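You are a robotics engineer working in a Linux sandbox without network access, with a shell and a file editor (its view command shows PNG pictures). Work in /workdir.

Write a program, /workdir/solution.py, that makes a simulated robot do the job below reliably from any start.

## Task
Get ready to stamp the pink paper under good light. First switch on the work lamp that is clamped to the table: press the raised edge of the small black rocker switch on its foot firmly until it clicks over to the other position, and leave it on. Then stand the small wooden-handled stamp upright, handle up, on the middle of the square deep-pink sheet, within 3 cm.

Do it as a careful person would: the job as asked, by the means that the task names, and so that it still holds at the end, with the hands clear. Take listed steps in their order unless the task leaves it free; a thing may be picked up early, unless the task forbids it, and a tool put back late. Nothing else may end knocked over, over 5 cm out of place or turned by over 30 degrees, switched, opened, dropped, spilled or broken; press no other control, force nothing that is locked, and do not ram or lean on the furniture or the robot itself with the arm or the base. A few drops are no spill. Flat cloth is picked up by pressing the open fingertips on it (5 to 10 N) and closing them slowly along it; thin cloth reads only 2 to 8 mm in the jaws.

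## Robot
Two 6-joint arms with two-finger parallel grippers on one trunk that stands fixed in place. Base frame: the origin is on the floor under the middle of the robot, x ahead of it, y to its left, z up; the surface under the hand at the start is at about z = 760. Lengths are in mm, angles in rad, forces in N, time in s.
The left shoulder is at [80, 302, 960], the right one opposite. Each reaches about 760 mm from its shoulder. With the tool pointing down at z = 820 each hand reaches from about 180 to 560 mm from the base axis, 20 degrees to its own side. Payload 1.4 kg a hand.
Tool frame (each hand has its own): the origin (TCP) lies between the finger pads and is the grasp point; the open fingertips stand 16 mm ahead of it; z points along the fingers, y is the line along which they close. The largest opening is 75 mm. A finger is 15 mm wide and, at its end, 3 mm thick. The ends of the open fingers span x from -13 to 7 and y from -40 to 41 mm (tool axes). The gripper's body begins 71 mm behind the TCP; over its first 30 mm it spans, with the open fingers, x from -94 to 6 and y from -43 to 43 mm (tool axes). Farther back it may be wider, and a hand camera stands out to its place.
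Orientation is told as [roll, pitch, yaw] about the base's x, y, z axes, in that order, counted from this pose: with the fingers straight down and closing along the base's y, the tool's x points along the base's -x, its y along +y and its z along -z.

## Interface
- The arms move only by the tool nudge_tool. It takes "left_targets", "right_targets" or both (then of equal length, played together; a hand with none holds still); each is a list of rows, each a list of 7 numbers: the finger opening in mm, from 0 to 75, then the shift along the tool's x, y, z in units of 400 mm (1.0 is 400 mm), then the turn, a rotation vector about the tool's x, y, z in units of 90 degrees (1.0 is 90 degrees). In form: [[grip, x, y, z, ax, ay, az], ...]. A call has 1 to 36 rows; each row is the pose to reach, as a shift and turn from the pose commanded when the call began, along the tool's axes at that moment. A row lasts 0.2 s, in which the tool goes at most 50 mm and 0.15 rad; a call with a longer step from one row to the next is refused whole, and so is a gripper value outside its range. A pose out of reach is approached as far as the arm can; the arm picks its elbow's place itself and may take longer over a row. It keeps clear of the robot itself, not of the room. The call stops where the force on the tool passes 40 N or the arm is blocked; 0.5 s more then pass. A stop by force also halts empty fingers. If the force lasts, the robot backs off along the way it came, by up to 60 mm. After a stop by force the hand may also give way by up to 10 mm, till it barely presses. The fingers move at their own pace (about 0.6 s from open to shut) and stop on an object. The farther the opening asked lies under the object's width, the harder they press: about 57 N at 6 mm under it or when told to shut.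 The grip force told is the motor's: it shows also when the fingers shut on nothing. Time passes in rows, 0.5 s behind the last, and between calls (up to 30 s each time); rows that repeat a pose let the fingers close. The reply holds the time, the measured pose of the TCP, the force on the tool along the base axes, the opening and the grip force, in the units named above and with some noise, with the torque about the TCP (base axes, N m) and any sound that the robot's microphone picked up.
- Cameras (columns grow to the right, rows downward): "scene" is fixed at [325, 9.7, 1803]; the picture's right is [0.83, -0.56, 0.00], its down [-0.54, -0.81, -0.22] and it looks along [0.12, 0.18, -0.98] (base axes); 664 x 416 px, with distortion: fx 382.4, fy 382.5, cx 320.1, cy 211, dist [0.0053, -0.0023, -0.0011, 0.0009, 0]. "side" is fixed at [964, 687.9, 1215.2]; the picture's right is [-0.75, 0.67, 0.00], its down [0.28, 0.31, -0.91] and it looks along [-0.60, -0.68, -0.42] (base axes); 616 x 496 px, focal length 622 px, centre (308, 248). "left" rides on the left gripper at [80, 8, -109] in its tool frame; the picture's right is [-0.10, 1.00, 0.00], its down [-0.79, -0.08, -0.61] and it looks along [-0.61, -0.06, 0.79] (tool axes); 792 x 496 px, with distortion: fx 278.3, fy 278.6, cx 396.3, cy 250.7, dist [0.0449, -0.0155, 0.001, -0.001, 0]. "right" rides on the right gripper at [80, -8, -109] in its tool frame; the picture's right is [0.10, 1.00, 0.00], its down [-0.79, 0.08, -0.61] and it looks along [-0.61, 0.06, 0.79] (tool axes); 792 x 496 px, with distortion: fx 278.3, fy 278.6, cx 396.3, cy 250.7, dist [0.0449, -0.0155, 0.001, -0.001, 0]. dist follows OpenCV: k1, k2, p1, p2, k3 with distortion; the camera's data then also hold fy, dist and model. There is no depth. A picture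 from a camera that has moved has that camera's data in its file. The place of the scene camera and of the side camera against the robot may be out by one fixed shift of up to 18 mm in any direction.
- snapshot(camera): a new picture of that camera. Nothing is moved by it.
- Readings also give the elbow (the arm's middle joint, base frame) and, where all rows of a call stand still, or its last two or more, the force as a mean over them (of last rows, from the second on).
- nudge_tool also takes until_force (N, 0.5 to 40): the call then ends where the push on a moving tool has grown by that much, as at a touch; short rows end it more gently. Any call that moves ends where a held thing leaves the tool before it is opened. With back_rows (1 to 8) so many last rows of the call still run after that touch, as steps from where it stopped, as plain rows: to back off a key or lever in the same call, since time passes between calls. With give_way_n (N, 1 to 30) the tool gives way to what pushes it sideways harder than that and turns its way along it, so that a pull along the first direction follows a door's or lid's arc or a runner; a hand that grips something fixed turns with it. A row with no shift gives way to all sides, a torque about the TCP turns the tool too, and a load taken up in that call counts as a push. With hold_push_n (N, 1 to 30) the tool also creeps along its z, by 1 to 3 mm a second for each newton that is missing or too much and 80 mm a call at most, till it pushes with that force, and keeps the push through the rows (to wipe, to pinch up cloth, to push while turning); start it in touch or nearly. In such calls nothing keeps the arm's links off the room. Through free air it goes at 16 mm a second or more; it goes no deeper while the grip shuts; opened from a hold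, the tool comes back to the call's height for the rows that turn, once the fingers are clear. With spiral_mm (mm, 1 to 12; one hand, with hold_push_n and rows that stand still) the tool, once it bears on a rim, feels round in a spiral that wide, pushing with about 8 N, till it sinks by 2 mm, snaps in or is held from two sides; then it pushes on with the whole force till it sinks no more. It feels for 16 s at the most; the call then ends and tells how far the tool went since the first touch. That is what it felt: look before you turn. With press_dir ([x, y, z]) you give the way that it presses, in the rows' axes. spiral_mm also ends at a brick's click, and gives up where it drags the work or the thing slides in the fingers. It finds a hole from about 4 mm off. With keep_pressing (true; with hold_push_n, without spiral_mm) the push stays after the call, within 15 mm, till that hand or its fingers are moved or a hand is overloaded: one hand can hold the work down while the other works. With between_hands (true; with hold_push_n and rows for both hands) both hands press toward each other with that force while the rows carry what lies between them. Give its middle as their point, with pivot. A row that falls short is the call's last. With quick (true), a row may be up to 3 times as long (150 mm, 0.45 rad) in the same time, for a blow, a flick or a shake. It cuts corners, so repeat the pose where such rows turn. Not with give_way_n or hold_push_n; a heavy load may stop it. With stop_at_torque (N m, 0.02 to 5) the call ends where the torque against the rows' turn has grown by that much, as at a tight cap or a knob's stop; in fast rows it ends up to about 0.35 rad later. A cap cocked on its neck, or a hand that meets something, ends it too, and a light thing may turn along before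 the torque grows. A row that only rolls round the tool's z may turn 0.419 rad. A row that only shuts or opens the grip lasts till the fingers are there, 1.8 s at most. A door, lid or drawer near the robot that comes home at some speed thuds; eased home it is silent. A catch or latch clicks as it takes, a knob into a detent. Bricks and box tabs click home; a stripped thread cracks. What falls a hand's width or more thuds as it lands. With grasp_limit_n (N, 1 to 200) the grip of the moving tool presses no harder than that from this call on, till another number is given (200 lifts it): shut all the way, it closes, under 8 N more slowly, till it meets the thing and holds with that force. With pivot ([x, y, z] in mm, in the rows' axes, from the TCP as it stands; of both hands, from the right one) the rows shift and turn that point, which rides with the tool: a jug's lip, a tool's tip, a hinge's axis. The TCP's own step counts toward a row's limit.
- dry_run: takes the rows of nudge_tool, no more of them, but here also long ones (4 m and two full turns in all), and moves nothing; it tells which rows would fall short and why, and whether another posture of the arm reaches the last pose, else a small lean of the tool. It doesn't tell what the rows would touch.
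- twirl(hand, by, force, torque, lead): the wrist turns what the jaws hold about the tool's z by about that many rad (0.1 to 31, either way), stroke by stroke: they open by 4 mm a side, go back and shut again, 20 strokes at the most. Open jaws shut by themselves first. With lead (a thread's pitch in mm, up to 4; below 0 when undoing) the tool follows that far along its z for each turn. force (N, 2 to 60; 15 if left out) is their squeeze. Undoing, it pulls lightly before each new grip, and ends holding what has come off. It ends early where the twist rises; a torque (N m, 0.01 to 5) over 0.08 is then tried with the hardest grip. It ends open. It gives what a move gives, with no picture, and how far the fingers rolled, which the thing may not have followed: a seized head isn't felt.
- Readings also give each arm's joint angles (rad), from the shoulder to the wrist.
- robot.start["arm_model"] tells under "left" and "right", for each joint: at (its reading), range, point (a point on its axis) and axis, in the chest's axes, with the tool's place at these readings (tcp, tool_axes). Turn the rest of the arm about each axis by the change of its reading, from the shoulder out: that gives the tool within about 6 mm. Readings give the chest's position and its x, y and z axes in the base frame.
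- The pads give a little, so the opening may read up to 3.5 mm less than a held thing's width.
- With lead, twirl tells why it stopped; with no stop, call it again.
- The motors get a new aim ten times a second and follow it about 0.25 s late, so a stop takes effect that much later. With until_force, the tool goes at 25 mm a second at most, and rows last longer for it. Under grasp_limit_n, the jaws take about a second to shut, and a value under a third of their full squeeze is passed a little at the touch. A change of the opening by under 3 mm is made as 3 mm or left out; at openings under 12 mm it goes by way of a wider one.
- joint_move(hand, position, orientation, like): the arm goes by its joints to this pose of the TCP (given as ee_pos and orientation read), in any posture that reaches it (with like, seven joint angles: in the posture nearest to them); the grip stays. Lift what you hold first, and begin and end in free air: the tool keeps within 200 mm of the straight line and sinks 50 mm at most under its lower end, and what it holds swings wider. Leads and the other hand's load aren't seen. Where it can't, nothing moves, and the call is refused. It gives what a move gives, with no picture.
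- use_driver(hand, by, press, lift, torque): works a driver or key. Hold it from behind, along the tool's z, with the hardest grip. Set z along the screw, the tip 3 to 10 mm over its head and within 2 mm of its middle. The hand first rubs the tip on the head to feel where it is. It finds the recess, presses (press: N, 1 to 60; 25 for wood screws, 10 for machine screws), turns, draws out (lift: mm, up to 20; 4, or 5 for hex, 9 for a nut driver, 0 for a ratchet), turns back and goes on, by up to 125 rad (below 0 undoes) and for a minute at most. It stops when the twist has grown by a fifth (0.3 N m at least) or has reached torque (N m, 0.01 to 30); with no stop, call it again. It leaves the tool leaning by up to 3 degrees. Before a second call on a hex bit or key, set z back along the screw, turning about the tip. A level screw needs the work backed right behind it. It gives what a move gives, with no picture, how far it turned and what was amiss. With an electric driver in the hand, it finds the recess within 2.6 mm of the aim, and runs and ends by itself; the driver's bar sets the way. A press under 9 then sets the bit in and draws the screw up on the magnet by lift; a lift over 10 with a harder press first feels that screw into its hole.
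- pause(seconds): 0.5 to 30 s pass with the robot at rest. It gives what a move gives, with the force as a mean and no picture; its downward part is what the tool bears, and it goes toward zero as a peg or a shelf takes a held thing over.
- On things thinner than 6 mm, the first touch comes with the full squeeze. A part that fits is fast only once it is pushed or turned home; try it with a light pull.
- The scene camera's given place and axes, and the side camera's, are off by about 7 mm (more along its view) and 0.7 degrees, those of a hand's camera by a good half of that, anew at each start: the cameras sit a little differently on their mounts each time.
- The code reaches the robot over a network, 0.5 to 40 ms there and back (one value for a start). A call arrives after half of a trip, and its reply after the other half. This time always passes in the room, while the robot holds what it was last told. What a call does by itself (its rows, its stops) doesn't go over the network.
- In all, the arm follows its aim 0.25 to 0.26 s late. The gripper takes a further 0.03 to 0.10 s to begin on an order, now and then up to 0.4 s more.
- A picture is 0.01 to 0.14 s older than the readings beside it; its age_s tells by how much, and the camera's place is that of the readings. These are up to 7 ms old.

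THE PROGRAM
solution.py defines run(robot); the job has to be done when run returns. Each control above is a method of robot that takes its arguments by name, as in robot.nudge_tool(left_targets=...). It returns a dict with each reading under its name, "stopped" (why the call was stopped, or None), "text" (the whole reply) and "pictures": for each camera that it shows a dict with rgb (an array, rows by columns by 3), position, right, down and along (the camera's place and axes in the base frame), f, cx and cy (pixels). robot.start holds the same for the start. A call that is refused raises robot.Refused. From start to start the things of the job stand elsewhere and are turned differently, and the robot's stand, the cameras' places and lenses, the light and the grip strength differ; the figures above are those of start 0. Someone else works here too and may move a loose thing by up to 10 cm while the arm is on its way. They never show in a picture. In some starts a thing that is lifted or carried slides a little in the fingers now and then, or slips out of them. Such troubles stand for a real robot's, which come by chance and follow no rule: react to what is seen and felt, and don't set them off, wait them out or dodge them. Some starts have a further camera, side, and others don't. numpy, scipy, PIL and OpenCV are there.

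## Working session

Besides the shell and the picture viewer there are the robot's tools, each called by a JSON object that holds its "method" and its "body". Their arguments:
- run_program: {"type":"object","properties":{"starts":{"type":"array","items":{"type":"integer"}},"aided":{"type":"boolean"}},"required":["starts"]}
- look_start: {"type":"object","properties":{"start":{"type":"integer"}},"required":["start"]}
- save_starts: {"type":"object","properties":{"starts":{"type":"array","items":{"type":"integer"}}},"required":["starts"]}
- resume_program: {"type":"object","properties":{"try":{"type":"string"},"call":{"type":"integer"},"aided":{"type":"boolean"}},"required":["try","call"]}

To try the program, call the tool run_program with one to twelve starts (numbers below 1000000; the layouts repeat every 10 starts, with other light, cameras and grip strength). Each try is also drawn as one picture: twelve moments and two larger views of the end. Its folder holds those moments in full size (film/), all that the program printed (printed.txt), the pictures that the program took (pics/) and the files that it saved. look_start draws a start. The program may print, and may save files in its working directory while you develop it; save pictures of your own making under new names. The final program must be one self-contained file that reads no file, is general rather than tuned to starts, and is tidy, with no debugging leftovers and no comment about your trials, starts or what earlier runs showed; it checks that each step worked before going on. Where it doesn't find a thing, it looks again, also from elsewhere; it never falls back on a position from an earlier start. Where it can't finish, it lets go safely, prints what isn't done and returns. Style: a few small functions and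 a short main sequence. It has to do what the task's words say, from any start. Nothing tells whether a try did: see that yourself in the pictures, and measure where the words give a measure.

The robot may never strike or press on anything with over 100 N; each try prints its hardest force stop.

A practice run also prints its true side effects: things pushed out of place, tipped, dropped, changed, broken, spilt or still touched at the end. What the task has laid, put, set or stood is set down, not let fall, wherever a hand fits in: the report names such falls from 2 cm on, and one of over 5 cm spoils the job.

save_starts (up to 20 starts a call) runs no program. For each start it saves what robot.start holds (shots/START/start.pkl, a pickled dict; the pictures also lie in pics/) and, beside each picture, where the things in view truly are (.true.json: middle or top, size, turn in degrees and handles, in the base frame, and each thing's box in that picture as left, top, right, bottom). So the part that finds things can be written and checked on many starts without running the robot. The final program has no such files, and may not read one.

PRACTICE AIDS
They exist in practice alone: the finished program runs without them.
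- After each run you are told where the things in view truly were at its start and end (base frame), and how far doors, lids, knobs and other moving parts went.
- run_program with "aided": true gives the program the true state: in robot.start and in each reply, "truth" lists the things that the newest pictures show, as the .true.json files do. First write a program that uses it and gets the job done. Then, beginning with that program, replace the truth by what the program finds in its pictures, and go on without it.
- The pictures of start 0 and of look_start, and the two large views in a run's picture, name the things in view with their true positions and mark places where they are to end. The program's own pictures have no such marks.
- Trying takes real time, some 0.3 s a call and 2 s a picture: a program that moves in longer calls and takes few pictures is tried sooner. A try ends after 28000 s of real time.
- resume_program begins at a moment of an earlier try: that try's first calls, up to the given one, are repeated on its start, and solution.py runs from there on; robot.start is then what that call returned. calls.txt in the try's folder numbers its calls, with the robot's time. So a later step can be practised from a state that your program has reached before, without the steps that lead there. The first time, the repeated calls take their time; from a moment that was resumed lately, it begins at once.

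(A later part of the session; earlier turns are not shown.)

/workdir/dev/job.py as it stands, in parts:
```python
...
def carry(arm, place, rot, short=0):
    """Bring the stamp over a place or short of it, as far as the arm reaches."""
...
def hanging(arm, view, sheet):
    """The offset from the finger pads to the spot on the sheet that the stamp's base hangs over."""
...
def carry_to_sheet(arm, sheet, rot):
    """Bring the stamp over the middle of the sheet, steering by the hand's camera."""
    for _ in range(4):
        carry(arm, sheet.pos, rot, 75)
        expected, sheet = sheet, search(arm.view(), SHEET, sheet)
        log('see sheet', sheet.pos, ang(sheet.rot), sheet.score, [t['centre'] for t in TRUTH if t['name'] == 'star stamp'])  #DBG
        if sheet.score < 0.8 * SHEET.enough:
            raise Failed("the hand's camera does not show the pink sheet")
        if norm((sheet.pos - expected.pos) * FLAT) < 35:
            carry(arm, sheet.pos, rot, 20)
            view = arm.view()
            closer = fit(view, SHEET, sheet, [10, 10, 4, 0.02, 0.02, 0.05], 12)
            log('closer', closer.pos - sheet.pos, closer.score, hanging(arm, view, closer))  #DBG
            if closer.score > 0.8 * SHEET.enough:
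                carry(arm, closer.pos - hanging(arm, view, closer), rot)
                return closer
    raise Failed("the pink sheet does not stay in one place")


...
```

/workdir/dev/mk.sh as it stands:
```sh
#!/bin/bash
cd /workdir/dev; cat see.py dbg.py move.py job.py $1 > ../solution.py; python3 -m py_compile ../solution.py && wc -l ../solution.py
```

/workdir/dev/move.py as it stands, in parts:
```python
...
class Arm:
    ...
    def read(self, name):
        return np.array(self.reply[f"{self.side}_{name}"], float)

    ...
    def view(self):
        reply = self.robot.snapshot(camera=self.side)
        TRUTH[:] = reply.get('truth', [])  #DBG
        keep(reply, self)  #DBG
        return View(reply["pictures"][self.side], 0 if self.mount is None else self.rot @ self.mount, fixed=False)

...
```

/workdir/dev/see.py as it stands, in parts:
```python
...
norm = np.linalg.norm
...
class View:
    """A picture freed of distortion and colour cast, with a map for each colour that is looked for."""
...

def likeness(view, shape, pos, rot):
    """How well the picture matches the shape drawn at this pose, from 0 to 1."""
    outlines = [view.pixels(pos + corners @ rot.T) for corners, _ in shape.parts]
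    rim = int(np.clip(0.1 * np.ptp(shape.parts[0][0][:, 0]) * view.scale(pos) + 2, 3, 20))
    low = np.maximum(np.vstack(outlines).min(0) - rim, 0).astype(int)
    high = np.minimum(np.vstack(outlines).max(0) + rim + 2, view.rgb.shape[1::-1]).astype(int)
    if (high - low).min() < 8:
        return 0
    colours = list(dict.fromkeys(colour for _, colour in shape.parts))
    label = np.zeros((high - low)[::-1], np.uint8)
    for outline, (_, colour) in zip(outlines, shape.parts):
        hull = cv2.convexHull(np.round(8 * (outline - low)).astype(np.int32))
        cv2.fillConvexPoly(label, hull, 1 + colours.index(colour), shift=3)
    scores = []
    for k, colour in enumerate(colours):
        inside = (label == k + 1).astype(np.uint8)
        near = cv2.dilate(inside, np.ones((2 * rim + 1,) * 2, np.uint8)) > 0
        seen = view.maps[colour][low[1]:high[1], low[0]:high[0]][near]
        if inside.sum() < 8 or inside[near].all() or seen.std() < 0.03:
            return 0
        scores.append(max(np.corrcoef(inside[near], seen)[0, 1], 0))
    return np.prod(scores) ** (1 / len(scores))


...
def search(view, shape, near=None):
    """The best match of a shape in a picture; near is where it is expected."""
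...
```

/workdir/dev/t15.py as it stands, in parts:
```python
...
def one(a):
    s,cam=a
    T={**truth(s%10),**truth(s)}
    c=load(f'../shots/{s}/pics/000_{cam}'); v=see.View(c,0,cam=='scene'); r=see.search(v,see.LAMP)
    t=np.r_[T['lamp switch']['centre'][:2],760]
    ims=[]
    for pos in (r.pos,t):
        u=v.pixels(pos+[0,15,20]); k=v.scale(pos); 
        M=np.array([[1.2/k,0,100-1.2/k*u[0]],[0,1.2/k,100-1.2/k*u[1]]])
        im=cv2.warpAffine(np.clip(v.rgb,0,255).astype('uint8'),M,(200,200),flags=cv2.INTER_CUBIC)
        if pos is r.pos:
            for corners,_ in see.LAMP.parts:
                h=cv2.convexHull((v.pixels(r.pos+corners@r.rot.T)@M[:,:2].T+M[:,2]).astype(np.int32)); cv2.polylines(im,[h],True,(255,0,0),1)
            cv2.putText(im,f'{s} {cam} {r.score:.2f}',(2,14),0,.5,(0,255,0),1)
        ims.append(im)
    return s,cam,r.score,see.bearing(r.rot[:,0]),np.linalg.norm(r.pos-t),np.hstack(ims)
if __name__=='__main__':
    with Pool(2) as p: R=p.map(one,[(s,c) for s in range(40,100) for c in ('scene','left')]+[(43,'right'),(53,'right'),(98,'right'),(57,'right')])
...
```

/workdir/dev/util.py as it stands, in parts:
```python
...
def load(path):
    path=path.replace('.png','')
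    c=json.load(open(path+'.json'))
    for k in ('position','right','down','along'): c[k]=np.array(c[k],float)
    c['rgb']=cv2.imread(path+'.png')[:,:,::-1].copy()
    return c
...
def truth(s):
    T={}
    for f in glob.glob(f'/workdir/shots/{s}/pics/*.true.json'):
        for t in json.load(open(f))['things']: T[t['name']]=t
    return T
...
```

View /tmp/a.png

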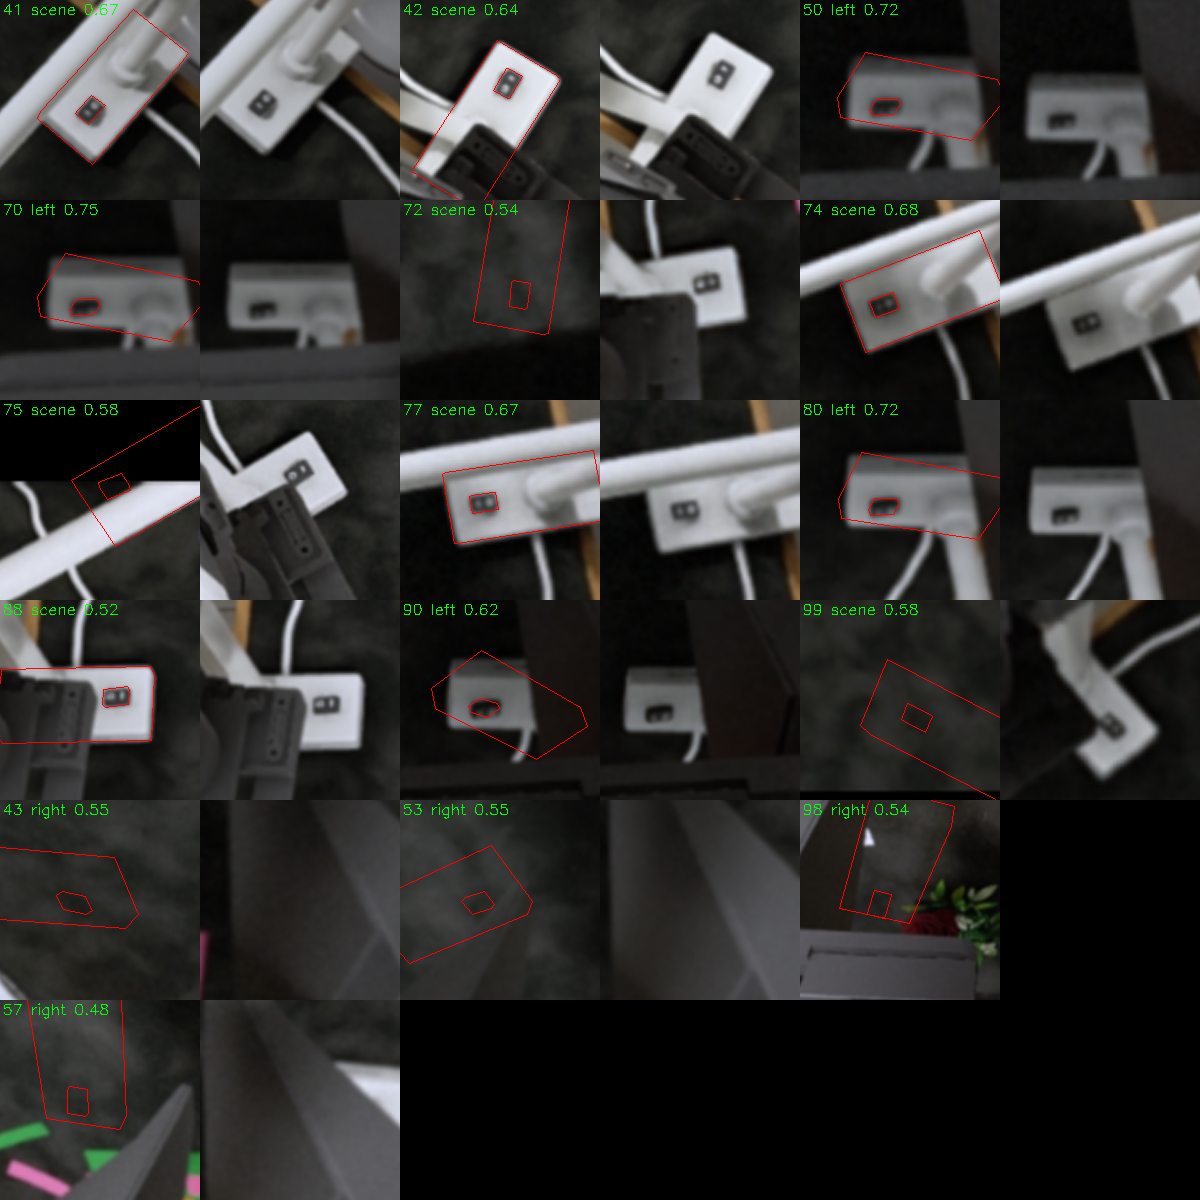

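```bash
cd /workdir/dev; cat > t16.py <<'E'
from util import *
import see, sys, inspect
from multiprocessing import Pool
src=inspect.getsource(see.likeness).replace('def likeness','def contrast').replace('scores.append(max(np.corrcoef(inside[near], seen)[0, 1], 0))','scores.append(seen[inside[near]>0].mean()-seen[inside[near]==0].mean())').replace('return np.prod(scores) ** (1 / len(scores))','return scores')
exec(src,see.__dict__)
def one(a):
    s,cam=a
    T={**truth(s%10),**truth(s)}
    c=load(f'../shots/{s}/pics/000_{cam}'); v=see.View(c,0,cam=='scene'); r=see.search(v,see.LAMP)
    t=np.r_[T['lamp switch']['centre'][:2],760]
    return cam,r.score,np.linalg.norm(r.pos-t)<70,see.contrast(v,see.LAMP,r.pos,r.rot)
if __name__=='__main__':
    with Pool(2) as p: R=p.map(one,[(s,c) for s in range(40,100) for c in ('scene','left','right')])
    np.set_printoptions(precision=2,suppress=True,linewidth=200)
    for cam in('scene','left','right'):
        for ok in (True,False):
            C=np.array([r[3] for r in R if r[0]==cam and r[2]==ok and r[1]>0.4])
            if len(C): print(cam,ok,len(C),'foot',np.percentile(C[:,0],[0,5,50,95,100]),'rocker',np.percentile(C[:,1],[0,5,50,95,100]),'min',np.sort(C.min(1))[[0,len(C)//2,-2,-1]] if len(C)>1 else C)
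E
python3 t16.py
```

```text
scene True 57 foot [0.24 0.32 0.5  0.59 0.64] rocker [0.23 0.24 0.31 0.35 0.38] min [0.23 0.31 0.37 0.38]
scene False 3 foot [0.05 0.05 0.08 0.41 0.45] rocker [0.05 0.05 0.06 0.43 0.47] min [0.05 0.05 0.05 0.45]
left True 59 foot [0.23 0.31 0.49 0.53 0.57] rocker [0.12 0.19 0.3  0.37 0.39] min [0.12 0.3  0.38 0.39]
left False 1 foot [0.09 0.09 0.09 0.09 0.09] rocker [0.05 0.05 0.05 0.05 0.05] min [[0.09 0.05]]
right True 16 foot [0.16 0.29 0.38 0.42 0.43] rocker [0.21 0.22 0.31 0.35 0.35] min [0.16 0.31 0.35 0.35]
right False 41 foot [0.03 0.03 0.04 0.24 0.26] rocker [0.03 0.04 0.06 0.2  0.2 ] min [0.03 0.04 0.2  0.2 ]
```

```bash
cd /workdir/dev; python3 - <<'E'
def sub(f,a,b):
    s=open(f).read(); assert s.count(a)==1,(f,a,s.count(a)); open(f,'w').write(s.replace(a,b))
sub('see.py','''        inside = (label == k + 1).astype(np.uint8)
        near = cv2.dilate(inside, np.ones((2 * rim + 1,) * 2, np.uint8)) > 0
        seen = view.maps[colour][low[1]:high[1], low[0]:high[0]][near]
        if inside.sum() < 8 or inside[near].all() or seen.std() < 0.03:
            return 0
        scores.append(max(np.corrcoef(inside[near], seen)[0, 1], 0))
''','''        near = cv2.dilate(np.uint8(label == k + 1), np.ones((2 * rim + 1,) * 2, np.uint8)) > 0
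        inside, seen = label[near] == k + 1, view.maps[colour][low[1]:high[1], low[0]:high[0]][near]
        if inside.sum() < 8 or inside.all() or seen[inside].mean() < seen[~inside].mean() + 0.09:
            return 0
        scores.append(np.corrcoef(inside, seen)[0, 1])
''')
sub('job.py','carry(arm, closer.pos - hanging(arm, view, closer), rot)','carry(arm, closer.pos - hanging(arm, view, closer), rot, -6)')
E
./mk.sh; python3 tsee2.py | sed 's/np.float64//g' | grep -v "yaw\|scene scores" | cut -c1-700 | head -9; cat sm.sh
```

```text
676 ../solution.py
lamp switch
  scene missed [(72, (0.52), 13), (75, (0.58), 396), (88, (0.52), 9), (99, (0.36), 975)]
  scene max err [24, 25, 27, 28, 29, 34]
  false [(43, 'right', (0.49), array([-388., -193.,  -26.])), (44, 'right', (0.44), array([-380., -123.,  -60.])), (46, 'right', (0.47), array([-379., -171.,  -55.])), (54, 'left', (0.54), array([ 25.,  21., -51.])), (54, 'right', (0.46), array([-258.,  100.,  -24.])), (56, 'right', (0.49), array([-366., -152.,  -13.])), (58, 'right', (0.43), array([  82., -746.,   25.])), (66, 'right', (0.42), array([-368., -115.,  -53.])), (68, 'right', (0.43), array([  76., -745.,   28.])), (73, 'right', (0.43), array([-364., -126.,  -51.])), (75, 'scene', (0.58), array([391., -69.,  -7.])), (86, 'right', (0.43), array([-380., -177.,  -31.]))]
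  none at start []
star stamp
  scene missed [(67, (0.38), 34), (99, (0.26), 751)]
  scene max err [21, 22, 23, 27, 28, 32]
  false []
#!/bin/bash
# sm.sh runprefix -> summary
for d in /workdir/runs/$1_*; do echo "== $(basename $d)"; grep -E "^(TOUCH|SWITCH|plan|RESULT|TROUBLE|touched|closer|   held|see sheet)" $d/log.txt | sed -E 's/\(array.*//; s/ +/ /g' | uniq | awk '!s[$0]++' | cut -c1-${2:-120}; done
```

{"method": "run_program", "body": {"starts": [49,72,75,88,99,67,50,41,44,53], "aided": true}}

```text
start 49: the program ran to its end; ended at 90 s after 56 calls; force stops 0; side effects: none; picture: runs/025_start49/film.png
truly, at the start (base frame, mm): lamp switch middle [485.0, 260.0, 785.0], turned to -12.0 degrees (shut -12.0, open 12.0); star stamp middle [251.0, -82.0, 791.0], turned -32.0 degrees; pink sheet middle [620.0, 110.0, 760.0], its own corners [[540.0, 177.0, 760.0], [553.0, 30.0, 760.0], [700.0, 43.0, 760.0], [687.0, 190.0, 760.0]], 100% lying open; lamp head middle [484.0, -143.0, 1208.0], turned to 0.0 degrees (shut 0.0, open 45.0); lamp arm middle [485.0, 122.0, 1253.0], turned to 0.0 degrees (shut 0.0, open 60.0); pink woven strip middle [475.0, -85.0, 760.0], its own corners [[454.0, -6.0, 760.0], [471.0, -167.0, 760.0], [496.0, -164.0, 760.0], [479.0, -3.0, 760.0]], 100% lying open; orange woven strip middle [505.0, -82.0, 761.0], its own corners [[484.0, 0.0, 761.0], [501.0, -166.0, 761.0], [526.0, -163.0, 761.0], [509.0, 2.0, 761.0]], 100% lying open; green paper offcut middle [435.0, -225.0, 761.0], its own corners [[415.0, -196.0, 761.0], [445.0, -259.0, 762.0], [455.0, -254.0, 762.0], [426.0, -191.0, 761.0]], 100% lying open; woven paper mat middle [520.0, -80.0, 761.0], its own corners [[428.0, -14.0, 760.0], [443.0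, -164.0, 760.0], [612.0, -146.0, 760.0], [597.0, 3.0, 760.0]], 100% lying open; purple woven strip middle [535.0, -79.0, 761.0], its own corners [[514.0, 1.0, 760.0], [531.0, -160.0, 760.0], [556.0, -158.0, 760.0], [539.0, 3.0, 760.0]], 100% lying open; pink paper offcut middle [485.0, -215.0, 761.0], its own corners [[491.0, -187.0, 761.0], [463.0, -234.0, 761.0], [480.0, -244.0, 761.0], [507.0, -196.0, 761.0]], 100% lying open; white woven strip middle [565.0, -75.0, 761.0], its own corners [[544.0, 6.0, 761.0], [561.0, -159.0, 761.0], [586.0, -157.0, 760.0], [568.0, 8.0, 760.0]], 100% lying open; purple paper offcut middle [545.0, -238.0, 761.0], its own corners [[521.0, -239.0, 761.0], [563.0, -254.0, 762.0], [569.0, -238.0, 762.0], [527.0, -222.0, 761.0]], 100% lying open
truly, at the end (base frame, mm): lamp switch middle [485.0, 259.0, 785.0], turned to 12.0 degrees (shut -12.0, open 12.0); star stamp middle [615.0, 116.0, 791.0], turned 52.0 degrees; pink sheet middle [621.0, 110.0, 760.0], its own corners [[542.0, 179.0, 760.0], [552.0, 31.0, 760.0], [700.0, 42.0, 760.0], [689.0, 189.0, 760.0]], 100% lying open; green paper offcut middle [435.0, -225.0, 761.0], its own corners [[415.0, -196.0, 761.0], [445.0, -259.0, 762.0], [455.0, -254.0, 762.0], [426.0, -191.0, 761.0]], 100% lying open; folded white sheet middle [514.0, -512.0, 762.0], its own corners [[567.0, -399.0, 760.0], [607.0, -603.0, 760.0], [606.0, -604.0, 761.0], [563.0, -398.0, 761.0]], 52% lying open; pink paper offcut middle [485.0, -215.0, 761.0], its own corners [[491.0, -187.0, 761.0], [463.0, -234.0, 761.0], [480.0, -244.0, 761.0], [507.0, -196.0, 761.0]], 100% lying open; purple paper offcut middle [545.0, -238.0, 761.0], its own corners [[521.0, -239.0, 761.0], [563.0, -254.0, 762.0], [569.0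, -238.0, 762.0], [527.0, -222.0, 761.0]], 100% lying open; artificial rose posy middle [656.0, -310.0, 781.0], turned -90.0 degrees; pink woven strip middle [475.0, -85.0, 760.0], its own corners [[454.0, -6.0, 760.0], [471.0, -167.0, 760.0], [496.0, -164.0, 760.0], [479.0, -3.0, 760.0]], 100% lying open; red mechanical pencil middle [553.0, -687.0, 764.0], turned 114.0 degrees; orange woven strip middle [505.0, -82.0, 761.0], its own corners [[484.0, 0.0, 761.0], [501.0, -166.0, 761.0], [526.0, -163.0, 761.0], [509.0, 2.0, 761.0]], 100% lying open; woven paper mat middle [520.0, -80.0, 761.0], its own corners [[428.0, -14.0, 760.0], [443.0, -164.0, 760.0], [612.0, -146.0, 760.0], [597.0, 3.0, 760.0]], 100% lying open; purple woven strip middle [535.0, -79.0, 761.0], its own corners [[514.0, 1.0, 760.0], [531.0, -160.0, 760.0], [556.0, -158.0, 760.0], [539.0, 3.0, 760.0]], 100% lying open; pencil button middle [619.0, -660.0, 766.0], slid to -0.0 (shut 0.0, open 2.0); lamp head middle [484.0, -143.0, 1208.0], turned to 0.0 degrees (shut 0.0, open 45.0)
truly, parts that move: lamp switch turns from -12 (shut) to 12 (open) degrees: -12 at the start, -12 to 12 on the way, 12 at the end; lamp head turns from 0 (shut) to 45 (open) degrees: 0 at the start, 0 to 0 on the way, 0 at the end; lamp arm turns from 0 (shut) to 60 (open) degrees: 0 at the start, 0 to 0 on the way, 0 at the end; pencil button slides from 0 (shut) to 2 (open) mm: -0 at the start, -0 to -0 on the way, -0 at the end; blue ink pad lid turns from 0 (shut) to 125 (open) degrees: -0 at the start, -0 to -0 on the way, -0 at the end

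start 72: the program ran to its end; ended at 80 s after 53 calls; force stops 0; side effects: none; picture: runs/025_start72/film.png
truly, at the start (base frame, mm): lamp switch middle [485.0, 211.0, 785.0], turned to -12.0 degrees (shut -12.0, open 12.0); star stamp middle [297.0, 53.0, 791.0], turned 100.0 degrees; pink sheet middle [620.0, 60.0, 760.0], its own corners [[540.0, 127.0, 760.0], [553.0, -20.0, 760.0], [700.0, -7.0, 760.0], [687.0, 140.0, 760.0]], 100% lying open; green paper offcut middle [435.0, -275.0, 761.0], its own corners [[415.0, -246.0, 761.0], [445.0, -309.0, 762.0], [455.0, -304.0, 762.0], [426.0, -241.0, 761.0]], 100% lying open; pink paper offcut middle [485.0, -265.0, 761.0], its own corners [[491.0, -237.0, 761.0], [463.0, -284.0, 761.0], [480.0, -294.0, 761.0], [507.0, -246.0, 761.0]], 100% lying open; purple paper offcut middle [545.0, -288.0, 761.0], its own corners [[521.0, -289.0, 761.0], [563.0, -304.0, 762.0], [569.0, -287.0, 762.0], [527.0, -272.0, 761.0]], 100% lying open; pink woven strip middle [475.0, -135.0, 760.0], its own corners [[454.0, -55.0, 760.0], [471.0, -217.0, 760.0], [496.0, -214.0, 760.0], [479.0, -53.0, 760.0]], 100% lying open; orange woven strip middle [505.0, -132.0, 761.0], its own corners [[484.0, -50.0, 761.0], [501.0, -215.0, 761.0], [526.0, -213.0, 761.0], [509.0, -48.0, 761.0]], 100% lying open; woven paper mat middle [520.0, -130.0, 761.0], its own corners [[428.0, -64.0, 760.0], [443.0, -213.0, 760.0], [612.0, -196.0, 760.0], [597.0, -46.0, 760.0]], 100% lying open; purple woven strip middle [535.0, -128.0, 761.0], its own corners [[514.0, -49.0, 760.0], [531.0, -210.0, 760.0], [556.0, -208.0, 760.0], [539.0, -47.0, 760.0]], 100% lying open; white woven strip middle [565.0, -125.0, 761.0], its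 own corners [[544.0, -44.0, 761.0], [561.0, -209.0, 761.0], [586.0, -206.0, 760.0], [568.0, -41.0, 760.0]], 100% lying open; artificial rose posy middle [656.0, -360.0, 781.0], turned -90.0 degrees; folded white sheet middle [514.0, -562.0, 762.0], its own corners [[567.0, -449.0, 760.0], [607.0, -652.0, 760.0], [606.0, -654.0, 761.0], [563.0, -448.0, 761.0]], 52% lying open; lamp arm middle [485.0, 72.0, 1253.0], turned to 0.0 degrees (shut 0.0, open 60.0); lamp head middle [484.0, -193.0, 1208.0], turned to 0.0 degrees (shut 0.0, open 45.0); eraser middle [725.0, -480.0, 766.0], turned -110.0 degrees
truly, at the end (base frame, mm): lamp switch middle [485.0, 209.0, 785.0], turned to 12.0 degrees (shut -12.0, open 12.0); star stamp middle [624.0, 68.0, 791.0], turned 128.0 degrees; pink sheet middle [622.0, 58.0, 760.0], its own corners [[544.0, 127.0, 760.0], [552.0, -21.0, 760.0], [700.0, -12.0, 760.0], [692.0, 136.0, 760.0]], 100% lying open; green paper offcut middle [435.0, -275.0, 761.0], its own corners [[415.0, -246.0, 761.0], [445.0, -309.0, 762.0], [455.0, -304.0, 762.0], [426.0, -241.0, 761.0]], 100% lying open; pink paper offcut middle [485.0, -265.0, 761.0], its own corners [[491.0, -237.0, 761.0], [463.0, -284.0, 761.0], [480.0, -294.0, 761.0], [507.0, -246.0, 761.0]], 100% lying open; folded white sheet middle [514.0, -562.0, 762.0], its own corners [[567.0, -449.0, 760.0], [607.0, -652.0, 760.0], [606.0, -654.0, 761.0], [563.0, -448.0, 761.0]], 52% lying open; purple paper offcut middle [545.0, -288.0, 761.0], its own corners [[521.0, -289.0, 761.0], [563.0, -304.0, 762.0], [569.0, -287.0, 762.0], [527.0, -272.0, 761.0]], 100% lying open; pink woven strip middle [475.0, -135.0, 760.0], its own corners [[454.0, -55.0, 760.0], [471.0, -217.0, 760.0],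 [496.0, -214.0, 760.0], [479.0, -53.0, 760.0]], 100% lying open; artificial rose posy middle [656.0, -360.0, 781.0], turned -90.0 degrees; orange woven strip middle [505.0, -132.0, 761.0], its own corners [[484.0, -50.0, 761.0], [501.0, -215.0, 761.0], [526.0, -213.0, 761.0], [509.0, -48.0, 761.0]], 100% lying open; woven paper mat middle [520.0, -130.0, 761.0], its own corners [[428.0, -64.0, 760.0], [443.0, -213.0, 760.0], [612.0, -196.0, 760.0], [597.0, -46.0, 760.0]], 100% lying open; purple woven strip middle [535.0, -128.0, 761.0], its own corners [[514.0, -49.0, 760.0], [531.0, -210.0, 760.0], [556.0, -208.0, 760.0], [539.0, -47.0, 760.0]], 100% lying open; lamp head middle [484.0, -193.0, 1208.0], turned to 0.0 degrees (shut 0.0, open 45.0); white woven strip middle [565.0, -125.0, 761.0], its own corners [[544.0, -44.0, 761.0], [561.0, -209.0, 761.0], [586.0, -206.0, 760.0], [568.0, -41.0, 760.0]], 100% lying open
truly, parts that move: lamp switch turns from -12 (shut) to 12 (open) degrees: -12 at the start, -12 to 12 on the way, 12 at the end; lamp arm turns from 0 (shut) to 60 (open) degrees: 0 at the start, 0 to 0 on the way, 0 at the end; lamp head turns from 0 (shut) to 45 (open) degrees: 0 at the start, 0 to 0 on the way, 0 at the end; blue ink pad lid turns from 0 (shut) to 125 (open) degrees: -0 at the start, -0 to -0 on the way, -0 at the end

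start 75: the program ran to its end; ended at 77 s after 52 calls; force stops 0; side effects: none; picture: runs/025_start75/film.png
truly, at the start (base frame, mm): lamp switch middle [485.0, 211.0, 785.0], turned to -12.0 degrees (shut -12.0, open 12.0); star stamp middle [319.0, 107.0, 791.0], turned -70.0 degrees; pink sheet middle [620.0, 60.0, 760.0], its own corners [[540.0, 127.0, 760.0], [553.0, -20.0, 760.0], [700.0, -7.0, 760.0], [687.0, 140.0, 760.0]], 100% lying open; green paper offcut middle [435.0, -275.0, 761.0], its own corners [[415.0, -246.0, 761.0], [445.0, -309.0, 762.0], [455.0, -304.0, 762.0], [426.0, -241.0, 761.0]], 100% lying open; pink paper offcut middle [485.0, -265.0, 761.0], its own corners [[491.0, -237.0, 761.0], [463.0, -284.0, 761.0], [480.0, -294.0, 761.0], [507.0, -246.0, 761.0]], 100% lying open; purple paper offcut middle [545.0, -288.0, 761.0], its own corners [[521.0, -289.0, 761.0], [563.0, -304.0, 762.0], [569.0, -287.0, 762.0], [527.0, -272.0, 761.0]], 100% lying open; pink woven strip middle [475.0, -135.0, 760.0], its own corners [[454.0, -55.0, 760.0], [471.0, -217.0, 760.0], [496.0, -214.0, 760.0], [479.0, -53.0, 760.0]], 100% lying open; orange woven strip middle [505.0, -132.0, 761.0], its own corners [[484.0, -50.0, 761.0], [501.0, -215.0, 761.0], [526.0, -213.0, 761.0], [509.0, -48.0, 761.0]], 100% lying open; woven paper mat middle [520.0, -130.0, 761.0], its own corners [[428.0, -64.0, 760.0], [443.0, -213.0, 760.0], [612.0, -196.0, 760.0], [597.0, -46.0, 760.0]], 100% lying open; purple woven strip middle [535.0, -128.0, 761.0], its own corners [[514.0, -49.0, 760.0], [531.0, -210.0, 760.0], [556.0, -208.0, 760.0], [539.0, -47.0, 760.0]], 100% lying open; white woven strip middle [565.0, -125.0, 761.0], its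 own corners [[544.0, -44.0, 761.0], [561.0, -209.0, 761.0], [586.0, -206.0, 760.0], [568.0, -41.0, 760.0]], 100% lying open; artificial rose posy middle [656.0, -360.0, 781.0], turned -90.0 degrees; folded white sheet middle [514.0, -562.0, 762.0], its own corners [[567.0, -449.0, 760.0], [607.0, -652.0, 760.0], [606.0, -654.0, 761.0], [563.0, -448.0, 761.0]], 52% lying open; lamp head middle [484.0, -193.0, 1208.0], turned to 0.0 degrees (shut 0.0, open 45.0); lamp arm middle [485.0, 72.0, 1253.0], turned to 0.0 degrees (shut 0.0, open 60.0); eraser middle [725.0, -480.0, 766.0], turned -110.0 degrees
truly, at the end (base frame, mm): lamp switch middle [485.0, 209.0, 785.0], turned to 12.0 degrees (shut -12.0, open 12.0); star stamp middle [618.0, 62.0, 791.0], turned -47.0 degrees; pink sheet middle [621.0, 60.0, 760.0], its own corners [[539.0, 126.0, 760.0], [555.0, -21.0, 760.0], [702.0, -6.0, 760.0], [687.0, 142.0, 760.0]], 100% lying open; green paper offcut middle [435.0, -275.0, 761.0], its own corners [[415.0, -246.0, 761.0], [445.0, -309.0, 762.0], [455.0, -304.0, 762.0], [426.0, -241.0, 761.0]], 100% lying open; pink paper offcut middle [485.0, -265.0, 761.0], its own corners [[491.0, -237.0, 761.0], [463.0, -284.0, 761.0], [480.0, -294.0, 761.0], [507.0, -246.0, 761.0]], 100% lying open; folded white sheet middle [514.0, -562.0, 762.0], its own corners [[567.0, -449.0, 760.0], [607.0, -652.0, 760.0], [606.0, -654.0, 761.0], [563.0, -448.0, 761.0]], 52% lying open; purple paper offcut middle [545.0, -288.0, 761.0], its own corners [[521.0, -289.0, 761.0], [563.0, -304.0, 762.0], [569.0, -287.0, 762.0], [527.0, -272.0, 761.0]], 100% lying open; pink woven strip middle [475.0, -135.0, 760.0], its own corners [[454.0, -55.0, 760.0], [471.0, -217.0, 760.0], [496.0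, -214.0, 760.0], [479.0, -53.0, 760.0]], 100% lying open; artificial rose posy middle [656.0, -360.0, 781.0], turned -90.0 degrees; orange woven strip middle [505.0, -132.0, 761.0], its own corners [[484.0, -50.0, 761.0], [501.0, -215.0, 761.0], [526.0, -213.0, 761.0], [509.0, -48.0, 761.0]], 100% lying open; woven paper mat middle [520.0, -130.0, 761.0], its own corners [[428.0, -64.0, 760.0], [443.0, -213.0, 760.0], [612.0, -196.0, 760.0], [597.0, -46.0, 760.0]], 100% lying open; purple woven strip middle [535.0, -128.0, 761.0], its own corners [[514.0, -49.0, 760.0], [531.0, -210.0, 760.0], [556.0, -208.0, 760.0], [539.0, -47.0, 760.0]], 100% lying open; lamp head middle [484.0, -193.0, 1208.0], turned to 0.0 degrees (shut 0.0, open 45.0); white woven strip middle [565.0, -125.0, 761.0], its own corners [[544.0, -44.0, 761.0], [561.0, -209.0, 761.0], [586.0, -206.0, 760.0], [568.0, -41.0, 760.0]], 100% lying open; red mechanical pencil middle [554.0, -737.0, 764.0], turned 114.0 degrees
truly, parts that move: lamp switch turns from -12 (shut) to 12 (open) degrees: -12 at the start, -12 to 12 on the way, 12 at the end; lamp head turns from 0 (shut) to 45 (open) degrees: 0 at the start, 0 to 0 on the way, 0 at the end; lamp arm turns from 0 (shut) to 60 (open) degrees: 0 at the start, 0 to 0 on the way, 0 at the end; blue ink pad lid turns from 0 (shut) to 125 (open) degrees: -0 at the start, -0 to -0 on the way, -0 at the end

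start 88: the program ran to its end; ended at 78 s after 53 calls; force stops 0; side effects: none; picture: runs/025_start88/film.png
truly, at the start (base frame, mm): lamp switch middle [485.0, 261.0, 785.0], turned to -12.0 degrees (shut -12.0, open 12.0); star stamp middle [392.0, 97.0, 791.0], turned 16.0 degrees; pink sheet middle [620.0, 110.0, 760.0], its own corners [[540.0, 177.0, 760.0], [553.0, 30.0, 760.0], [700.0, 43.0, 760.0], [687.0, 190.0, 760.0]], 100% lying open; green paper offcut middle [435.0, -225.0, 761.0], its own corners [[415.0, -196.0, 761.0], [445.0, -259.0, 762.0], [455.0, -254.0, 762.0], [426.0, -191.0, 761.0]], 100% lying open; pink paper offcut middle [485.0, -215.0, 761.0], its own corners [[491.0, -187.0, 761.0], [463.0, -234.0, 761.0], [480.0, -244.0, 761.0], [507.0, -196.0, 761.0]], 100% lying open; purple paper offcut middle [545.0, -238.0, 761.0], its own corners [[521.0, -239.0, 761.0], [563.0, -254.0, 762.0], [569.0, -237.0, 762.0], [527.0, -222.0, 761.0]], 100% lying open; pink woven strip middle [475.0, -85.0, 760.0], its own corners [[454.0, -5.0, 760.0], [471.0, -167.0, 760.0], [496.0, -164.0, 760.0], [479.0, -3.0, 760.0]], 100% lying open; artificial rose posy middle [656.0, -310.0, 781.0], turned -90.0 degrees; orange woven strip middle [505.0, -82.0, 761.0], its own corners [[484.0, 0.0, 761.0], [501.0, -165.0, 761.0], [526.0, -163.0, 761.0], [509.0, 2.0, 761.0]], 100% lying open; folded white sheet middle [514.0, -512.0, 762.0], its own corners [[567.0, -399.0, 760.0], [607.0, -602.0, 760.0], [606.0, -604.0, 761.0], [563.0, -398.0, 761.0]], 52% lying open; woven paper mat middle [520.0, -80.0, 761.0], its own corners [[428.0, -14.0, 760.0], [443.0, -163.0, 760.0], [612.0, -146.0, 760.0], [597.0, 4.0, 760.0]], 100% lying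 open; purple woven strip middle [535.0, -78.0, 761.0], its own corners [[514.0, 1.0, 760.0], [531.0, -160.0, 760.0], [556.0, -158.0, 760.0], [539.0, 3.0, 760.0]], 100% lying open; white woven strip middle [565.0, -75.0, 761.0], its own corners [[544.0, 6.0, 761.0], [561.0, -159.0, 761.0], [586.0, -156.0, 760.0], [568.0, 9.0, 760.0]], 100% lying open; lamp arm middle [485.0, 122.0, 1253.0], turned to 0.0 degrees (shut 0.0, open 60.0); lamp head middle [484.0, -143.0, 1208.0], turned to 0.0 degrees (shut 0.0, open 45.0); eraser middle [725.0, -430.0, 766.0], turned -110.0 degrees
truly, at the end (base frame, mm): lamp switch middle [485.0, 259.0, 785.0], turned to 12.0 degrees (shut -12.0, open 12.0); star stamp middle [618.0, 118.0, 791.0], turned 30.0 degrees; pink sheet middle [621.0, 110.0, 760.0], its own corners [[543.0, 180.0, 760.0], [551.0, 32.0, 760.0], [699.0, 40.0, 760.0], [691.0, 188.0, 760.0]], 100% lying open; green paper offcut middle [435.0, -225.0, 761.0], its own corners [[415.0, -196.0, 761.0], [445.0, -259.0, 762.0], [455.0, -254.0, 762.0], [426.0, -191.0, 761.0]], 100% lying open; folded white sheet middle [514.0, -512.0, 762.0], its own corners [[567.0, -399.0, 760.0], [607.0, -602.0, 760.0], [606.0, -604.0, 761.0], [563.0, -398.0, 761.0]], 52% lying open; pink paper offcut middle [485.0, -215.0, 761.0], its own corners [[491.0, -187.0, 761.0], [463.0, -234.0, 761.0], [480.0, -244.0, 761.0], [507.0, -196.0, 761.0]], 100% lying open; purple paper offcut middle [545.0, -238.0, 761.0], its own corners [[521.0, -239.0, 761.0], [563.0, -254.0, 762.0], [569.0, -237.0, 762.0], [527.0, -222.0, 761.0]], 100% lying open; artificial rose posy middle [656.0, -310.0, 781.0], turned -90.0 degrees; pink woven strip middle [475.0, -85.0, 760.0], its own corners [[454.0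, -5.0, 760.0], [471.0, -167.0, 760.0], [496.0, -164.0, 760.0], [479.0, -3.0, 760.0]], 100% lying open; orange woven strip middle [505.0, -82.0, 761.0], its own corners [[484.0, 0.0, 761.0], [501.0, -165.0, 761.0], [526.0, -163.0, 761.0], [509.0, 2.0, 761.0]], 100% lying open; red mechanical pencil middle [554.0, -687.0, 764.0], turned 114.0 degrees; woven paper mat middle [520.0, -80.0, 761.0], its own corners [[428.0, -14.0, 760.0], [443.0, -163.0, 760.0], [612.0, -146.0, 760.0], [597.0, 4.0, 760.0]], 100% lying open; purple woven strip middle [535.0, -78.0, 761.0], its own corners [[514.0, 1.0, 760.0], [531.0, -160.0, 760.0], [556.0, -158.0, 760.0], [539.0, 3.0, 760.0]], 100% lying open; lamp head middle [484.0, -143.0, 1208.0], turned to 0.0 degrees (shut 0.0, open 45.0); pencil button middle [620.0, -660.0, 766.0], slid to -0.0 (shut 0.0, open 2.0)
truly, parts that move: lamp switch turns from -12 (shut) to 12 (open) degrees: -12 at the start, -12 to 12 on the way, 12 at the end; lamp arm turns from 0 (shut) to 60 (open) degrees: 0 at the start, 0 to 0 on the way, 0 at the end; lamp head turns from 0 (shut) to 45 (open) degrees: 0 at the start, 0 to 0 on the way, 0 at the end; pencil button slides from 0 (shut) to 2 (open) mm: -0 at the start, -0 to -0 on the way, -0 at the end; blue ink pad lid turns from 0 (shut) to 125 (open) degrees: -0 at the start, -0 to -0 on the way, -0 at the end

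start 99: the program ran to its end; ended at 91 s after 56 calls; force stops 0; side effects: none; picture: runs/025_start99/film.png
truly, at the start (base frame, mm): lamp switch middle [485.0, 260.0, 785.0], turned to -12.0 degrees (shut -12.0, open 12.0); star stamp middle [251.0, -82.0, 791.0], turned -32.0 degrees; pink sheet middle [620.0, 110.0, 760.0], its own corners [[540.0, 177.0, 760.0], [553.0, 30.0, 760.0], [700.0, 43.0, 760.0], [687.0, 190.0, 760.0]], 100% lying open; lamp head middle [484.0, -143.0, 1208.0], turned to 0.0 degrees (shut 0.0, open 45.0); lamp arm middle [485.0, 122.0, 1253.0], turned to 0.0 degrees (shut 0.0, open 60.0); pink woven strip middle [475.0, -85.0, 760.0], its own corners [[454.0, -6.0, 760.0], [471.0, -167.0, 760.0], [496.0, -164.0, 760.0], [479.0, -3.0, 760.0]], 100% lying open; orange woven strip middle [505.0, -82.0, 761.0], its own corners [[484.0, 0.0, 761.0], [501.0, -166.0, 761.0], [526.0, -163.0, 761.0], [509.0, 2.0, 761.0]], 100% lying open; green paper offcut middle [435.0, -225.0, 761.0], its own corners [[415.0, -196.0, 761.0], [445.0, -259.0, 762.0], [455.0, -254.0, 762.0], [426.0, -191.0, 761.0]], 100% lying open; woven paper mat middle [520.0, -80.0, 761.0], its own corners [[428.0, -14.0, 760.0], [443.0, -164.0, 760.0], [612.0, -146.0, 760.0], [597.0, 3.0, 760.0]], 100% lying open; purple woven strip middle [535.0, -79.0, 761.0], its own corners [[514.0, 1.0, 760.0], [531.0, -160.0, 760.0], [556.0, -158.0, 760.0], [539.0, 3.0, 760.0]], 100% lying open; pink paper offcut middle [485.0, -215.0, 761.0], its own corners [[491.0, -187.0, 761.0], [463.0, -234.0, 761.0], [480.0, -244.0, 761.0], [507.0, -196.0, 761.0]], 100% lying open; white woven strip middle [565.0, -75.0, 761.0], its own corners [[544.0, 6.0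, 761.0], [561.0, -159.0, 761.0], [586.0, -157.0, 760.0], [568.0, 8.0, 760.0]], 100% lying open; purple paper offcut middle [545.0, -238.0, 761.0], its own corners [[521.0, -239.0, 761.0], [563.0, -254.0, 762.0], [569.0, -238.0, 762.0], [527.0, -222.0, 761.0]], 100% lying open
truly, at the end (base frame, mm): lamp switch middle [485.0, 259.0, 785.0], turned to 12.0 degrees (shut -12.0, open 12.0); star stamp middle [621.0, 109.0, 791.0], turned 61.0 degrees; pink sheet middle [621.0, 108.0, 760.0], its own corners [[541.0, 176.0, 760.0], [553.0, 28.0, 760.0], [701.0, 40.0, 760.0], [688.0, 188.0, 760.0]], 100% lying open; green paper offcut middle [435.0, -225.0, 761.0], its own corners [[415.0, -196.0, 761.0], [445.0, -259.0, 762.0], [455.0, -254.0, 762.0], [426.0, -191.0, 761.0]], 100% lying open; folded white sheet middle [514.0, -512.0, 762.0], its own corners [[567.0, -399.0, 760.0], [607.0, -603.0, 760.0], [606.0, -604.0, 761.0], [563.0, -398.0, 761.0]], 52% lying open; pink paper offcut middle [485.0, -215.0, 761.0], its own corners [[491.0, -187.0, 761.0], [463.0, -234.0, 761.0], [480.0, -244.0, 761.0], [507.0, -196.0, 761.0]], 100% lying open; purple paper offcut middle [545.0, -238.0, 761.0], its own corners [[521.0, -239.0, 761.0], [563.0, -254.0, 762.0], [569.0, -238.0, 762.0], [527.0, -222.0, 761.0]], 100% lying open; artificial rose posy middle [656.0, -310.0, 781.0], turned -90.0 degrees; pink woven strip middle [475.0, -85.0, 760.0], its own corners [[454.0, -6.0, 760.0], [471.0, -167.0, 760.0], [496.0, -164.0, 760.0], [479.0, -3.0, 760.0]], 100% lying open; red mechanical pencil middle [553.0, -687.0, 764.0], turned 114.0 degrees; orange woven strip middle [505.0, -82.0, 761.0], its own corners [[484.0, 0.0, 761.0], [501.0, -166.0, 761.0], [526.0, -163.0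, 761.0], [509.0, 2.0, 761.0]], 100% lying open; woven paper mat middle [520.0, -80.0, 761.0], its own corners [[428.0, -14.0, 760.0], [443.0, -164.0, 760.0], [612.0, -146.0, 760.0], [597.0, 3.0, 760.0]], 100% lying open; purple woven strip middle [535.0, -79.0, 761.0], its own corners [[514.0, 1.0, 760.0], [531.0, -160.0, 760.0], [556.0, -158.0, 760.0], [539.0, 3.0, 760.0]], 100% lying open; pencil button middle [619.0, -660.0, 766.0], slid to -0.0 (shut 0.0, open 2.0); lamp head middle [484.0, -143.0, 1208.0], turned to 0.0 degrees (shut 0.0, open 45.0)
truly, parts that move: lamp switch turns from -12 (shut) to 12 (open) degrees: -12 at the start, -12 to 12 on the way, 12 at the end; lamp head turns from 0 (shut) to 45 (open) degrees: 0 at the start, 0 to 0 on the way, 0 at the end; lamp arm turns from 0 (shut) to 60 (open) degrees: 0 at the start, 0 to 0 on the way, 0 at the end; pencil button slides from 0 (shut) to 2 (open) mm: -0 at the start, -0 to -0 on the way, -0 at the end; blue ink pad lid turns from 0 (shut) to 125 (open) degrees: -0 at the start, -0 to -0 on the way, -0 at the end

start 67: the program ran to its end; ended at 95 s after 59 calls; force stops 0; side effects: none; picture: runs/025_start67/film.png
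truly, at the start (base frame, mm): lamp switch middle [535.0, 160.0, 785.0], turned to -12.0 degrees (shut -12.0, open 12.0); star stamp middle [367.0, -22.0, 791.0], turned -166.0 degrees; pink sheet middle [670.0, 10.0, 760.0], its own corners [[590.0, 77.0, 760.0], [603.0, -70.0, 760.0], [750.0, -57.0, 760.0], [737.0, 90.0, 760.0]], 100% lying open; lamp head middle [534.0, -243.0, 1208.0], turned to 0.0 degrees (shut 0.0, open 45.0); left table drawer middle [370.0, -110.0, 660.0], slid to -0.0 (shut 0.0, open 320.0); lamp arm middle [535.0, 22.0, 1253.0], turned to 0.0 degrees (shut 0.0, open 60.0); pink woven strip middle [525.0, -185.0, 760.0], its own corners [[504.0, -106.0, 760.0], [521.0, -267.0, 760.0], [546.0, -264.0, 760.0], [529.0, -103.0, 760.0]], 100% lying open; orange woven strip middle [555.0, -182.0, 761.0], its own corners [[534.0, -100.0, 761.0], [551.0, -266.0, 761.0], [576.0, -263.0, 761.0], [559.0, -98.0, 761.0]], 100% lying open; woven paper mat middle [570.0, -180.0, 761.0], its own corners [[478.0, -114.0, 760.0], [493.0, -264.0, 760.0], [662.0, -246.0, 760.0], [647.0, -97.0, 760.0]], 100% lying open; green paper offcut middle [485.0, -325.0, 761.0], its own corners [[465.0, -296.0, 761.0], [495.0, -359.0, 762.0], [505.0, -354.0, 762.0], [476.0, -291.0, 761.0]], 100% lying open; purple woven strip middle [585.0, -179.0, 761.0], its own corners [[564.0, -99.0, 760.0], [581.0, -260.0, 760.0], [606.0, -258.0, 760.0], [589.0, -97.0, 760.0]], 100% lying open; pink paper offcut middle [535.0, -315.0, 761.0], its own corners [[541.0, -287.0, 761.0], [513.0, -334.0, 761.0], [530.0, -344.0, 761.0], [557.0, -296.0, 761.0]], 100% lying open; white woven strip middle [615.0, -175.0, 761.0], its own corners [[594.0, -94.0, 761.0], [611.0, -259.0, 761.0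], [636.0, -257.0, 760.0], [618.0, -92.0, 760.0]], 100% lying open
truly, at the end (base frame, mm): lamp switch middle [535.0, 159.0, 785.0], turned to 12.0 degrees (shut -12.0, open 12.0); star stamp middle [664.0, 19.0, 792.0], turned -146.0 degrees; pink sheet middle [666.0, 7.0, 760.0], its own corners [[587.0, 76.0, 760.0], [597.0, -72.0, 760.0], [744.0, -62.0, 760.0], [735.0, 85.0, 760.0]], 100% lying open; green paper offcut middle [485.0, -325.0, 761.0], its own corners [[465.0, -296.0, 761.0], [495.0, -359.0, 762.0], [505.0, -354.0, 762.0], [476.0, -291.0, 761.0]], 100% lying open; pink paper offcut middle [535.0, -315.0, 761.0], its own corners [[541.0, -287.0, 761.0], [513.0, -334.0, 761.0], [530.0, -344.0, 761.0], [557.0, -296.0, 761.0]], 100% lying open; purple paper offcut middle [595.0, -338.0, 761.0], its own corners [[571.0, -339.0, 761.0], [613.0, -354.0, 762.0], [619.0, -338.0, 762.0], [577.0, -322.0, 761.0]], 100% lying open; pink woven strip middle [525.0, -185.0, 760.0], its own corners [[504.0, -106.0, 760.0], [521.0, -267.0, 760.0], [546.0, -264.0, 760.0], [529.0, -103.0, 760.0]], 100% lying open; orange woven strip middle [555.0, -182.0, 761.0], its own corners [[534.0, -100.0, 761.0], [551.0, -266.0, 761.0], [576.0, -263.0, 761.0], [559.0, -98.0, 761.0]], 100% lying open; folded white sheet middle [564.0, -612.0, 762.0], its own corners [[617.0, -499.0, 760.0], [657.0, -703.0, 760.0], [656.0, -704.0, 761.0], [613.0, -498.0, 761.0]], 52% lying open; woven paper mat middle [570.0, -180.0, 761.0], its own corners [[478.0, -114.0, 760.0], [493.0, -264.0, 760.0], [662.0, -246.0, 760.0], [647.0, -97.0, 760.0]], 100% lying open; purple woven strip middle [585.0, -179.0, 761.0], its own corners [[564.0, -99.0, 760.0], [581.0, -260.0, 760.0], [606.0,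 -258.0, 760.0], [589.0, -97.0, 760.0]], 100% lying open; lamp head middle [534.0, -243.0, 1208.0], turned to 0.0 degrees (shut 0.0, open 45.0); artificial rose posy middle [706.0, -410.0, 781.0], turned -90.0 degrees; white woven strip middle [615.0, -175.0, 761.0], its own corners [[594.0, -94.0, 761.0], [611.0, -259.0, 761.0], [636.0, -257.0, 760.0], [618.0, -92.0, 760.0]], 100% lying open
truly, parts that move: lamp switch turns from -12 (shut) to 12 (open) degrees: -12 at the start, -12 to 12 on the way, 12 at the end; lamp head turns from 0 (shut) to 45 (open) degrees: 0 at the start, 0 to 0 on the way, 0 at the end; left table drawer slides from 0 (shut) to 320 (open) mm: -0 at the start, -0 to -0 on the way, -0 at the end; lamp arm turns from 0 (shut) to 60 (open) degrees: 0 at the start, 0 to 0 on the way, 0 at the end; blue ink pad lid turns from 0 (shut) to 125 (open) degrees: -0 at the start, -0 to -0 on the way, -0 at the end

start 50: the program ran to its end; ended at 87 s after 55 calls; force stops 0; side effects: none; picture: runs/025_start50/film.png
truly, at the start (base frame, mm): lamp switch middle [635.0, 361.0, 785.0], turned to -12.0 degrees (shut -12.0, open 12.0); star stamp middle [389.0, 64.0, 791.0], turned 9.0 degrees; pink sheet middle [770.0, 210.0, 760.0], its own corners [[690.0, 277.0, 760.0], [703.0, 130.0, 760.0], [850.0, 143.0, 760.0], [837.0, 290.0, 760.0]], 100% lying open; middle table drawer middle [470.0, -400.0, 660.0], slid to 0.0 (shut 0.0, open 320.0); green paper offcut middle [585.0, -125.0, 761.0], its own corners [[565.0, -96.0, 761.0], [595.0, -159.0, 762.0], [605.0, -154.0, 762.0], [576.0, -91.0, 761.0]], 100% lying open; folded white sheet middle [664.0, -412.0, 762.0], its own corners [[717.0, -299.0, 760.0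], [757.0, -502.0, 760.0], [756.0, -504.0, 761.0], [713.0, -298.0, 761.0]], 52% lying open; pink paper offcut middle [635.0, -115.0, 761.0], its own corners [[641.0, -87.0, 761.0], [613.0, -134.0, 761.0], [630.0, -144.0, 761.0], [657.0, -96.0, 761.0]], 100% lying open; purple paper offcut middle [695.0, -138.0, 761.0], its own corners [[671.0, -139.0, 761.0], [713.0, -154.0, 762.0], [719.0, -137.0, 762.0], [677.0, -122.0, 761.0]], 100% lying open; pink woven strip middle [625.0, 15.0, 760.0], its own corners [[604.0, 95.0, 760.0], [621.0, -67.0, 760.0], [646.0, -64.0, 760.0], [629.0, 97.0, 760.0]], 100% lying open; artificial rose posy middle [806.0, -210.0, 781.0], turned -90.0 degrees; orange woven strip middle [655.0, 18.0, 761.0], its own corners [[634.0, 100.0, 761.0], [651.0, -65.0, 761.0], [676.0, -63.0, 761.0], [659.0, 102.0, 761.0]], 100% lying open; woven paper mat middle [670.0, 20.0, 761.0], its own corners [[578.0, 86.0, 760.0], [593.0, -63.0, 760.0], [762.0, -46.0, 760.0], [747.0, 104.0, 760.0]], 100% lying open; lamp arm middle [635.0, 222.0, 1253.0], turned to 0.0 degrees (shut 0.0, open 60.0); red mechanical pencil middle [704.0, -587.0, 764.0], turned 114.0 degrees
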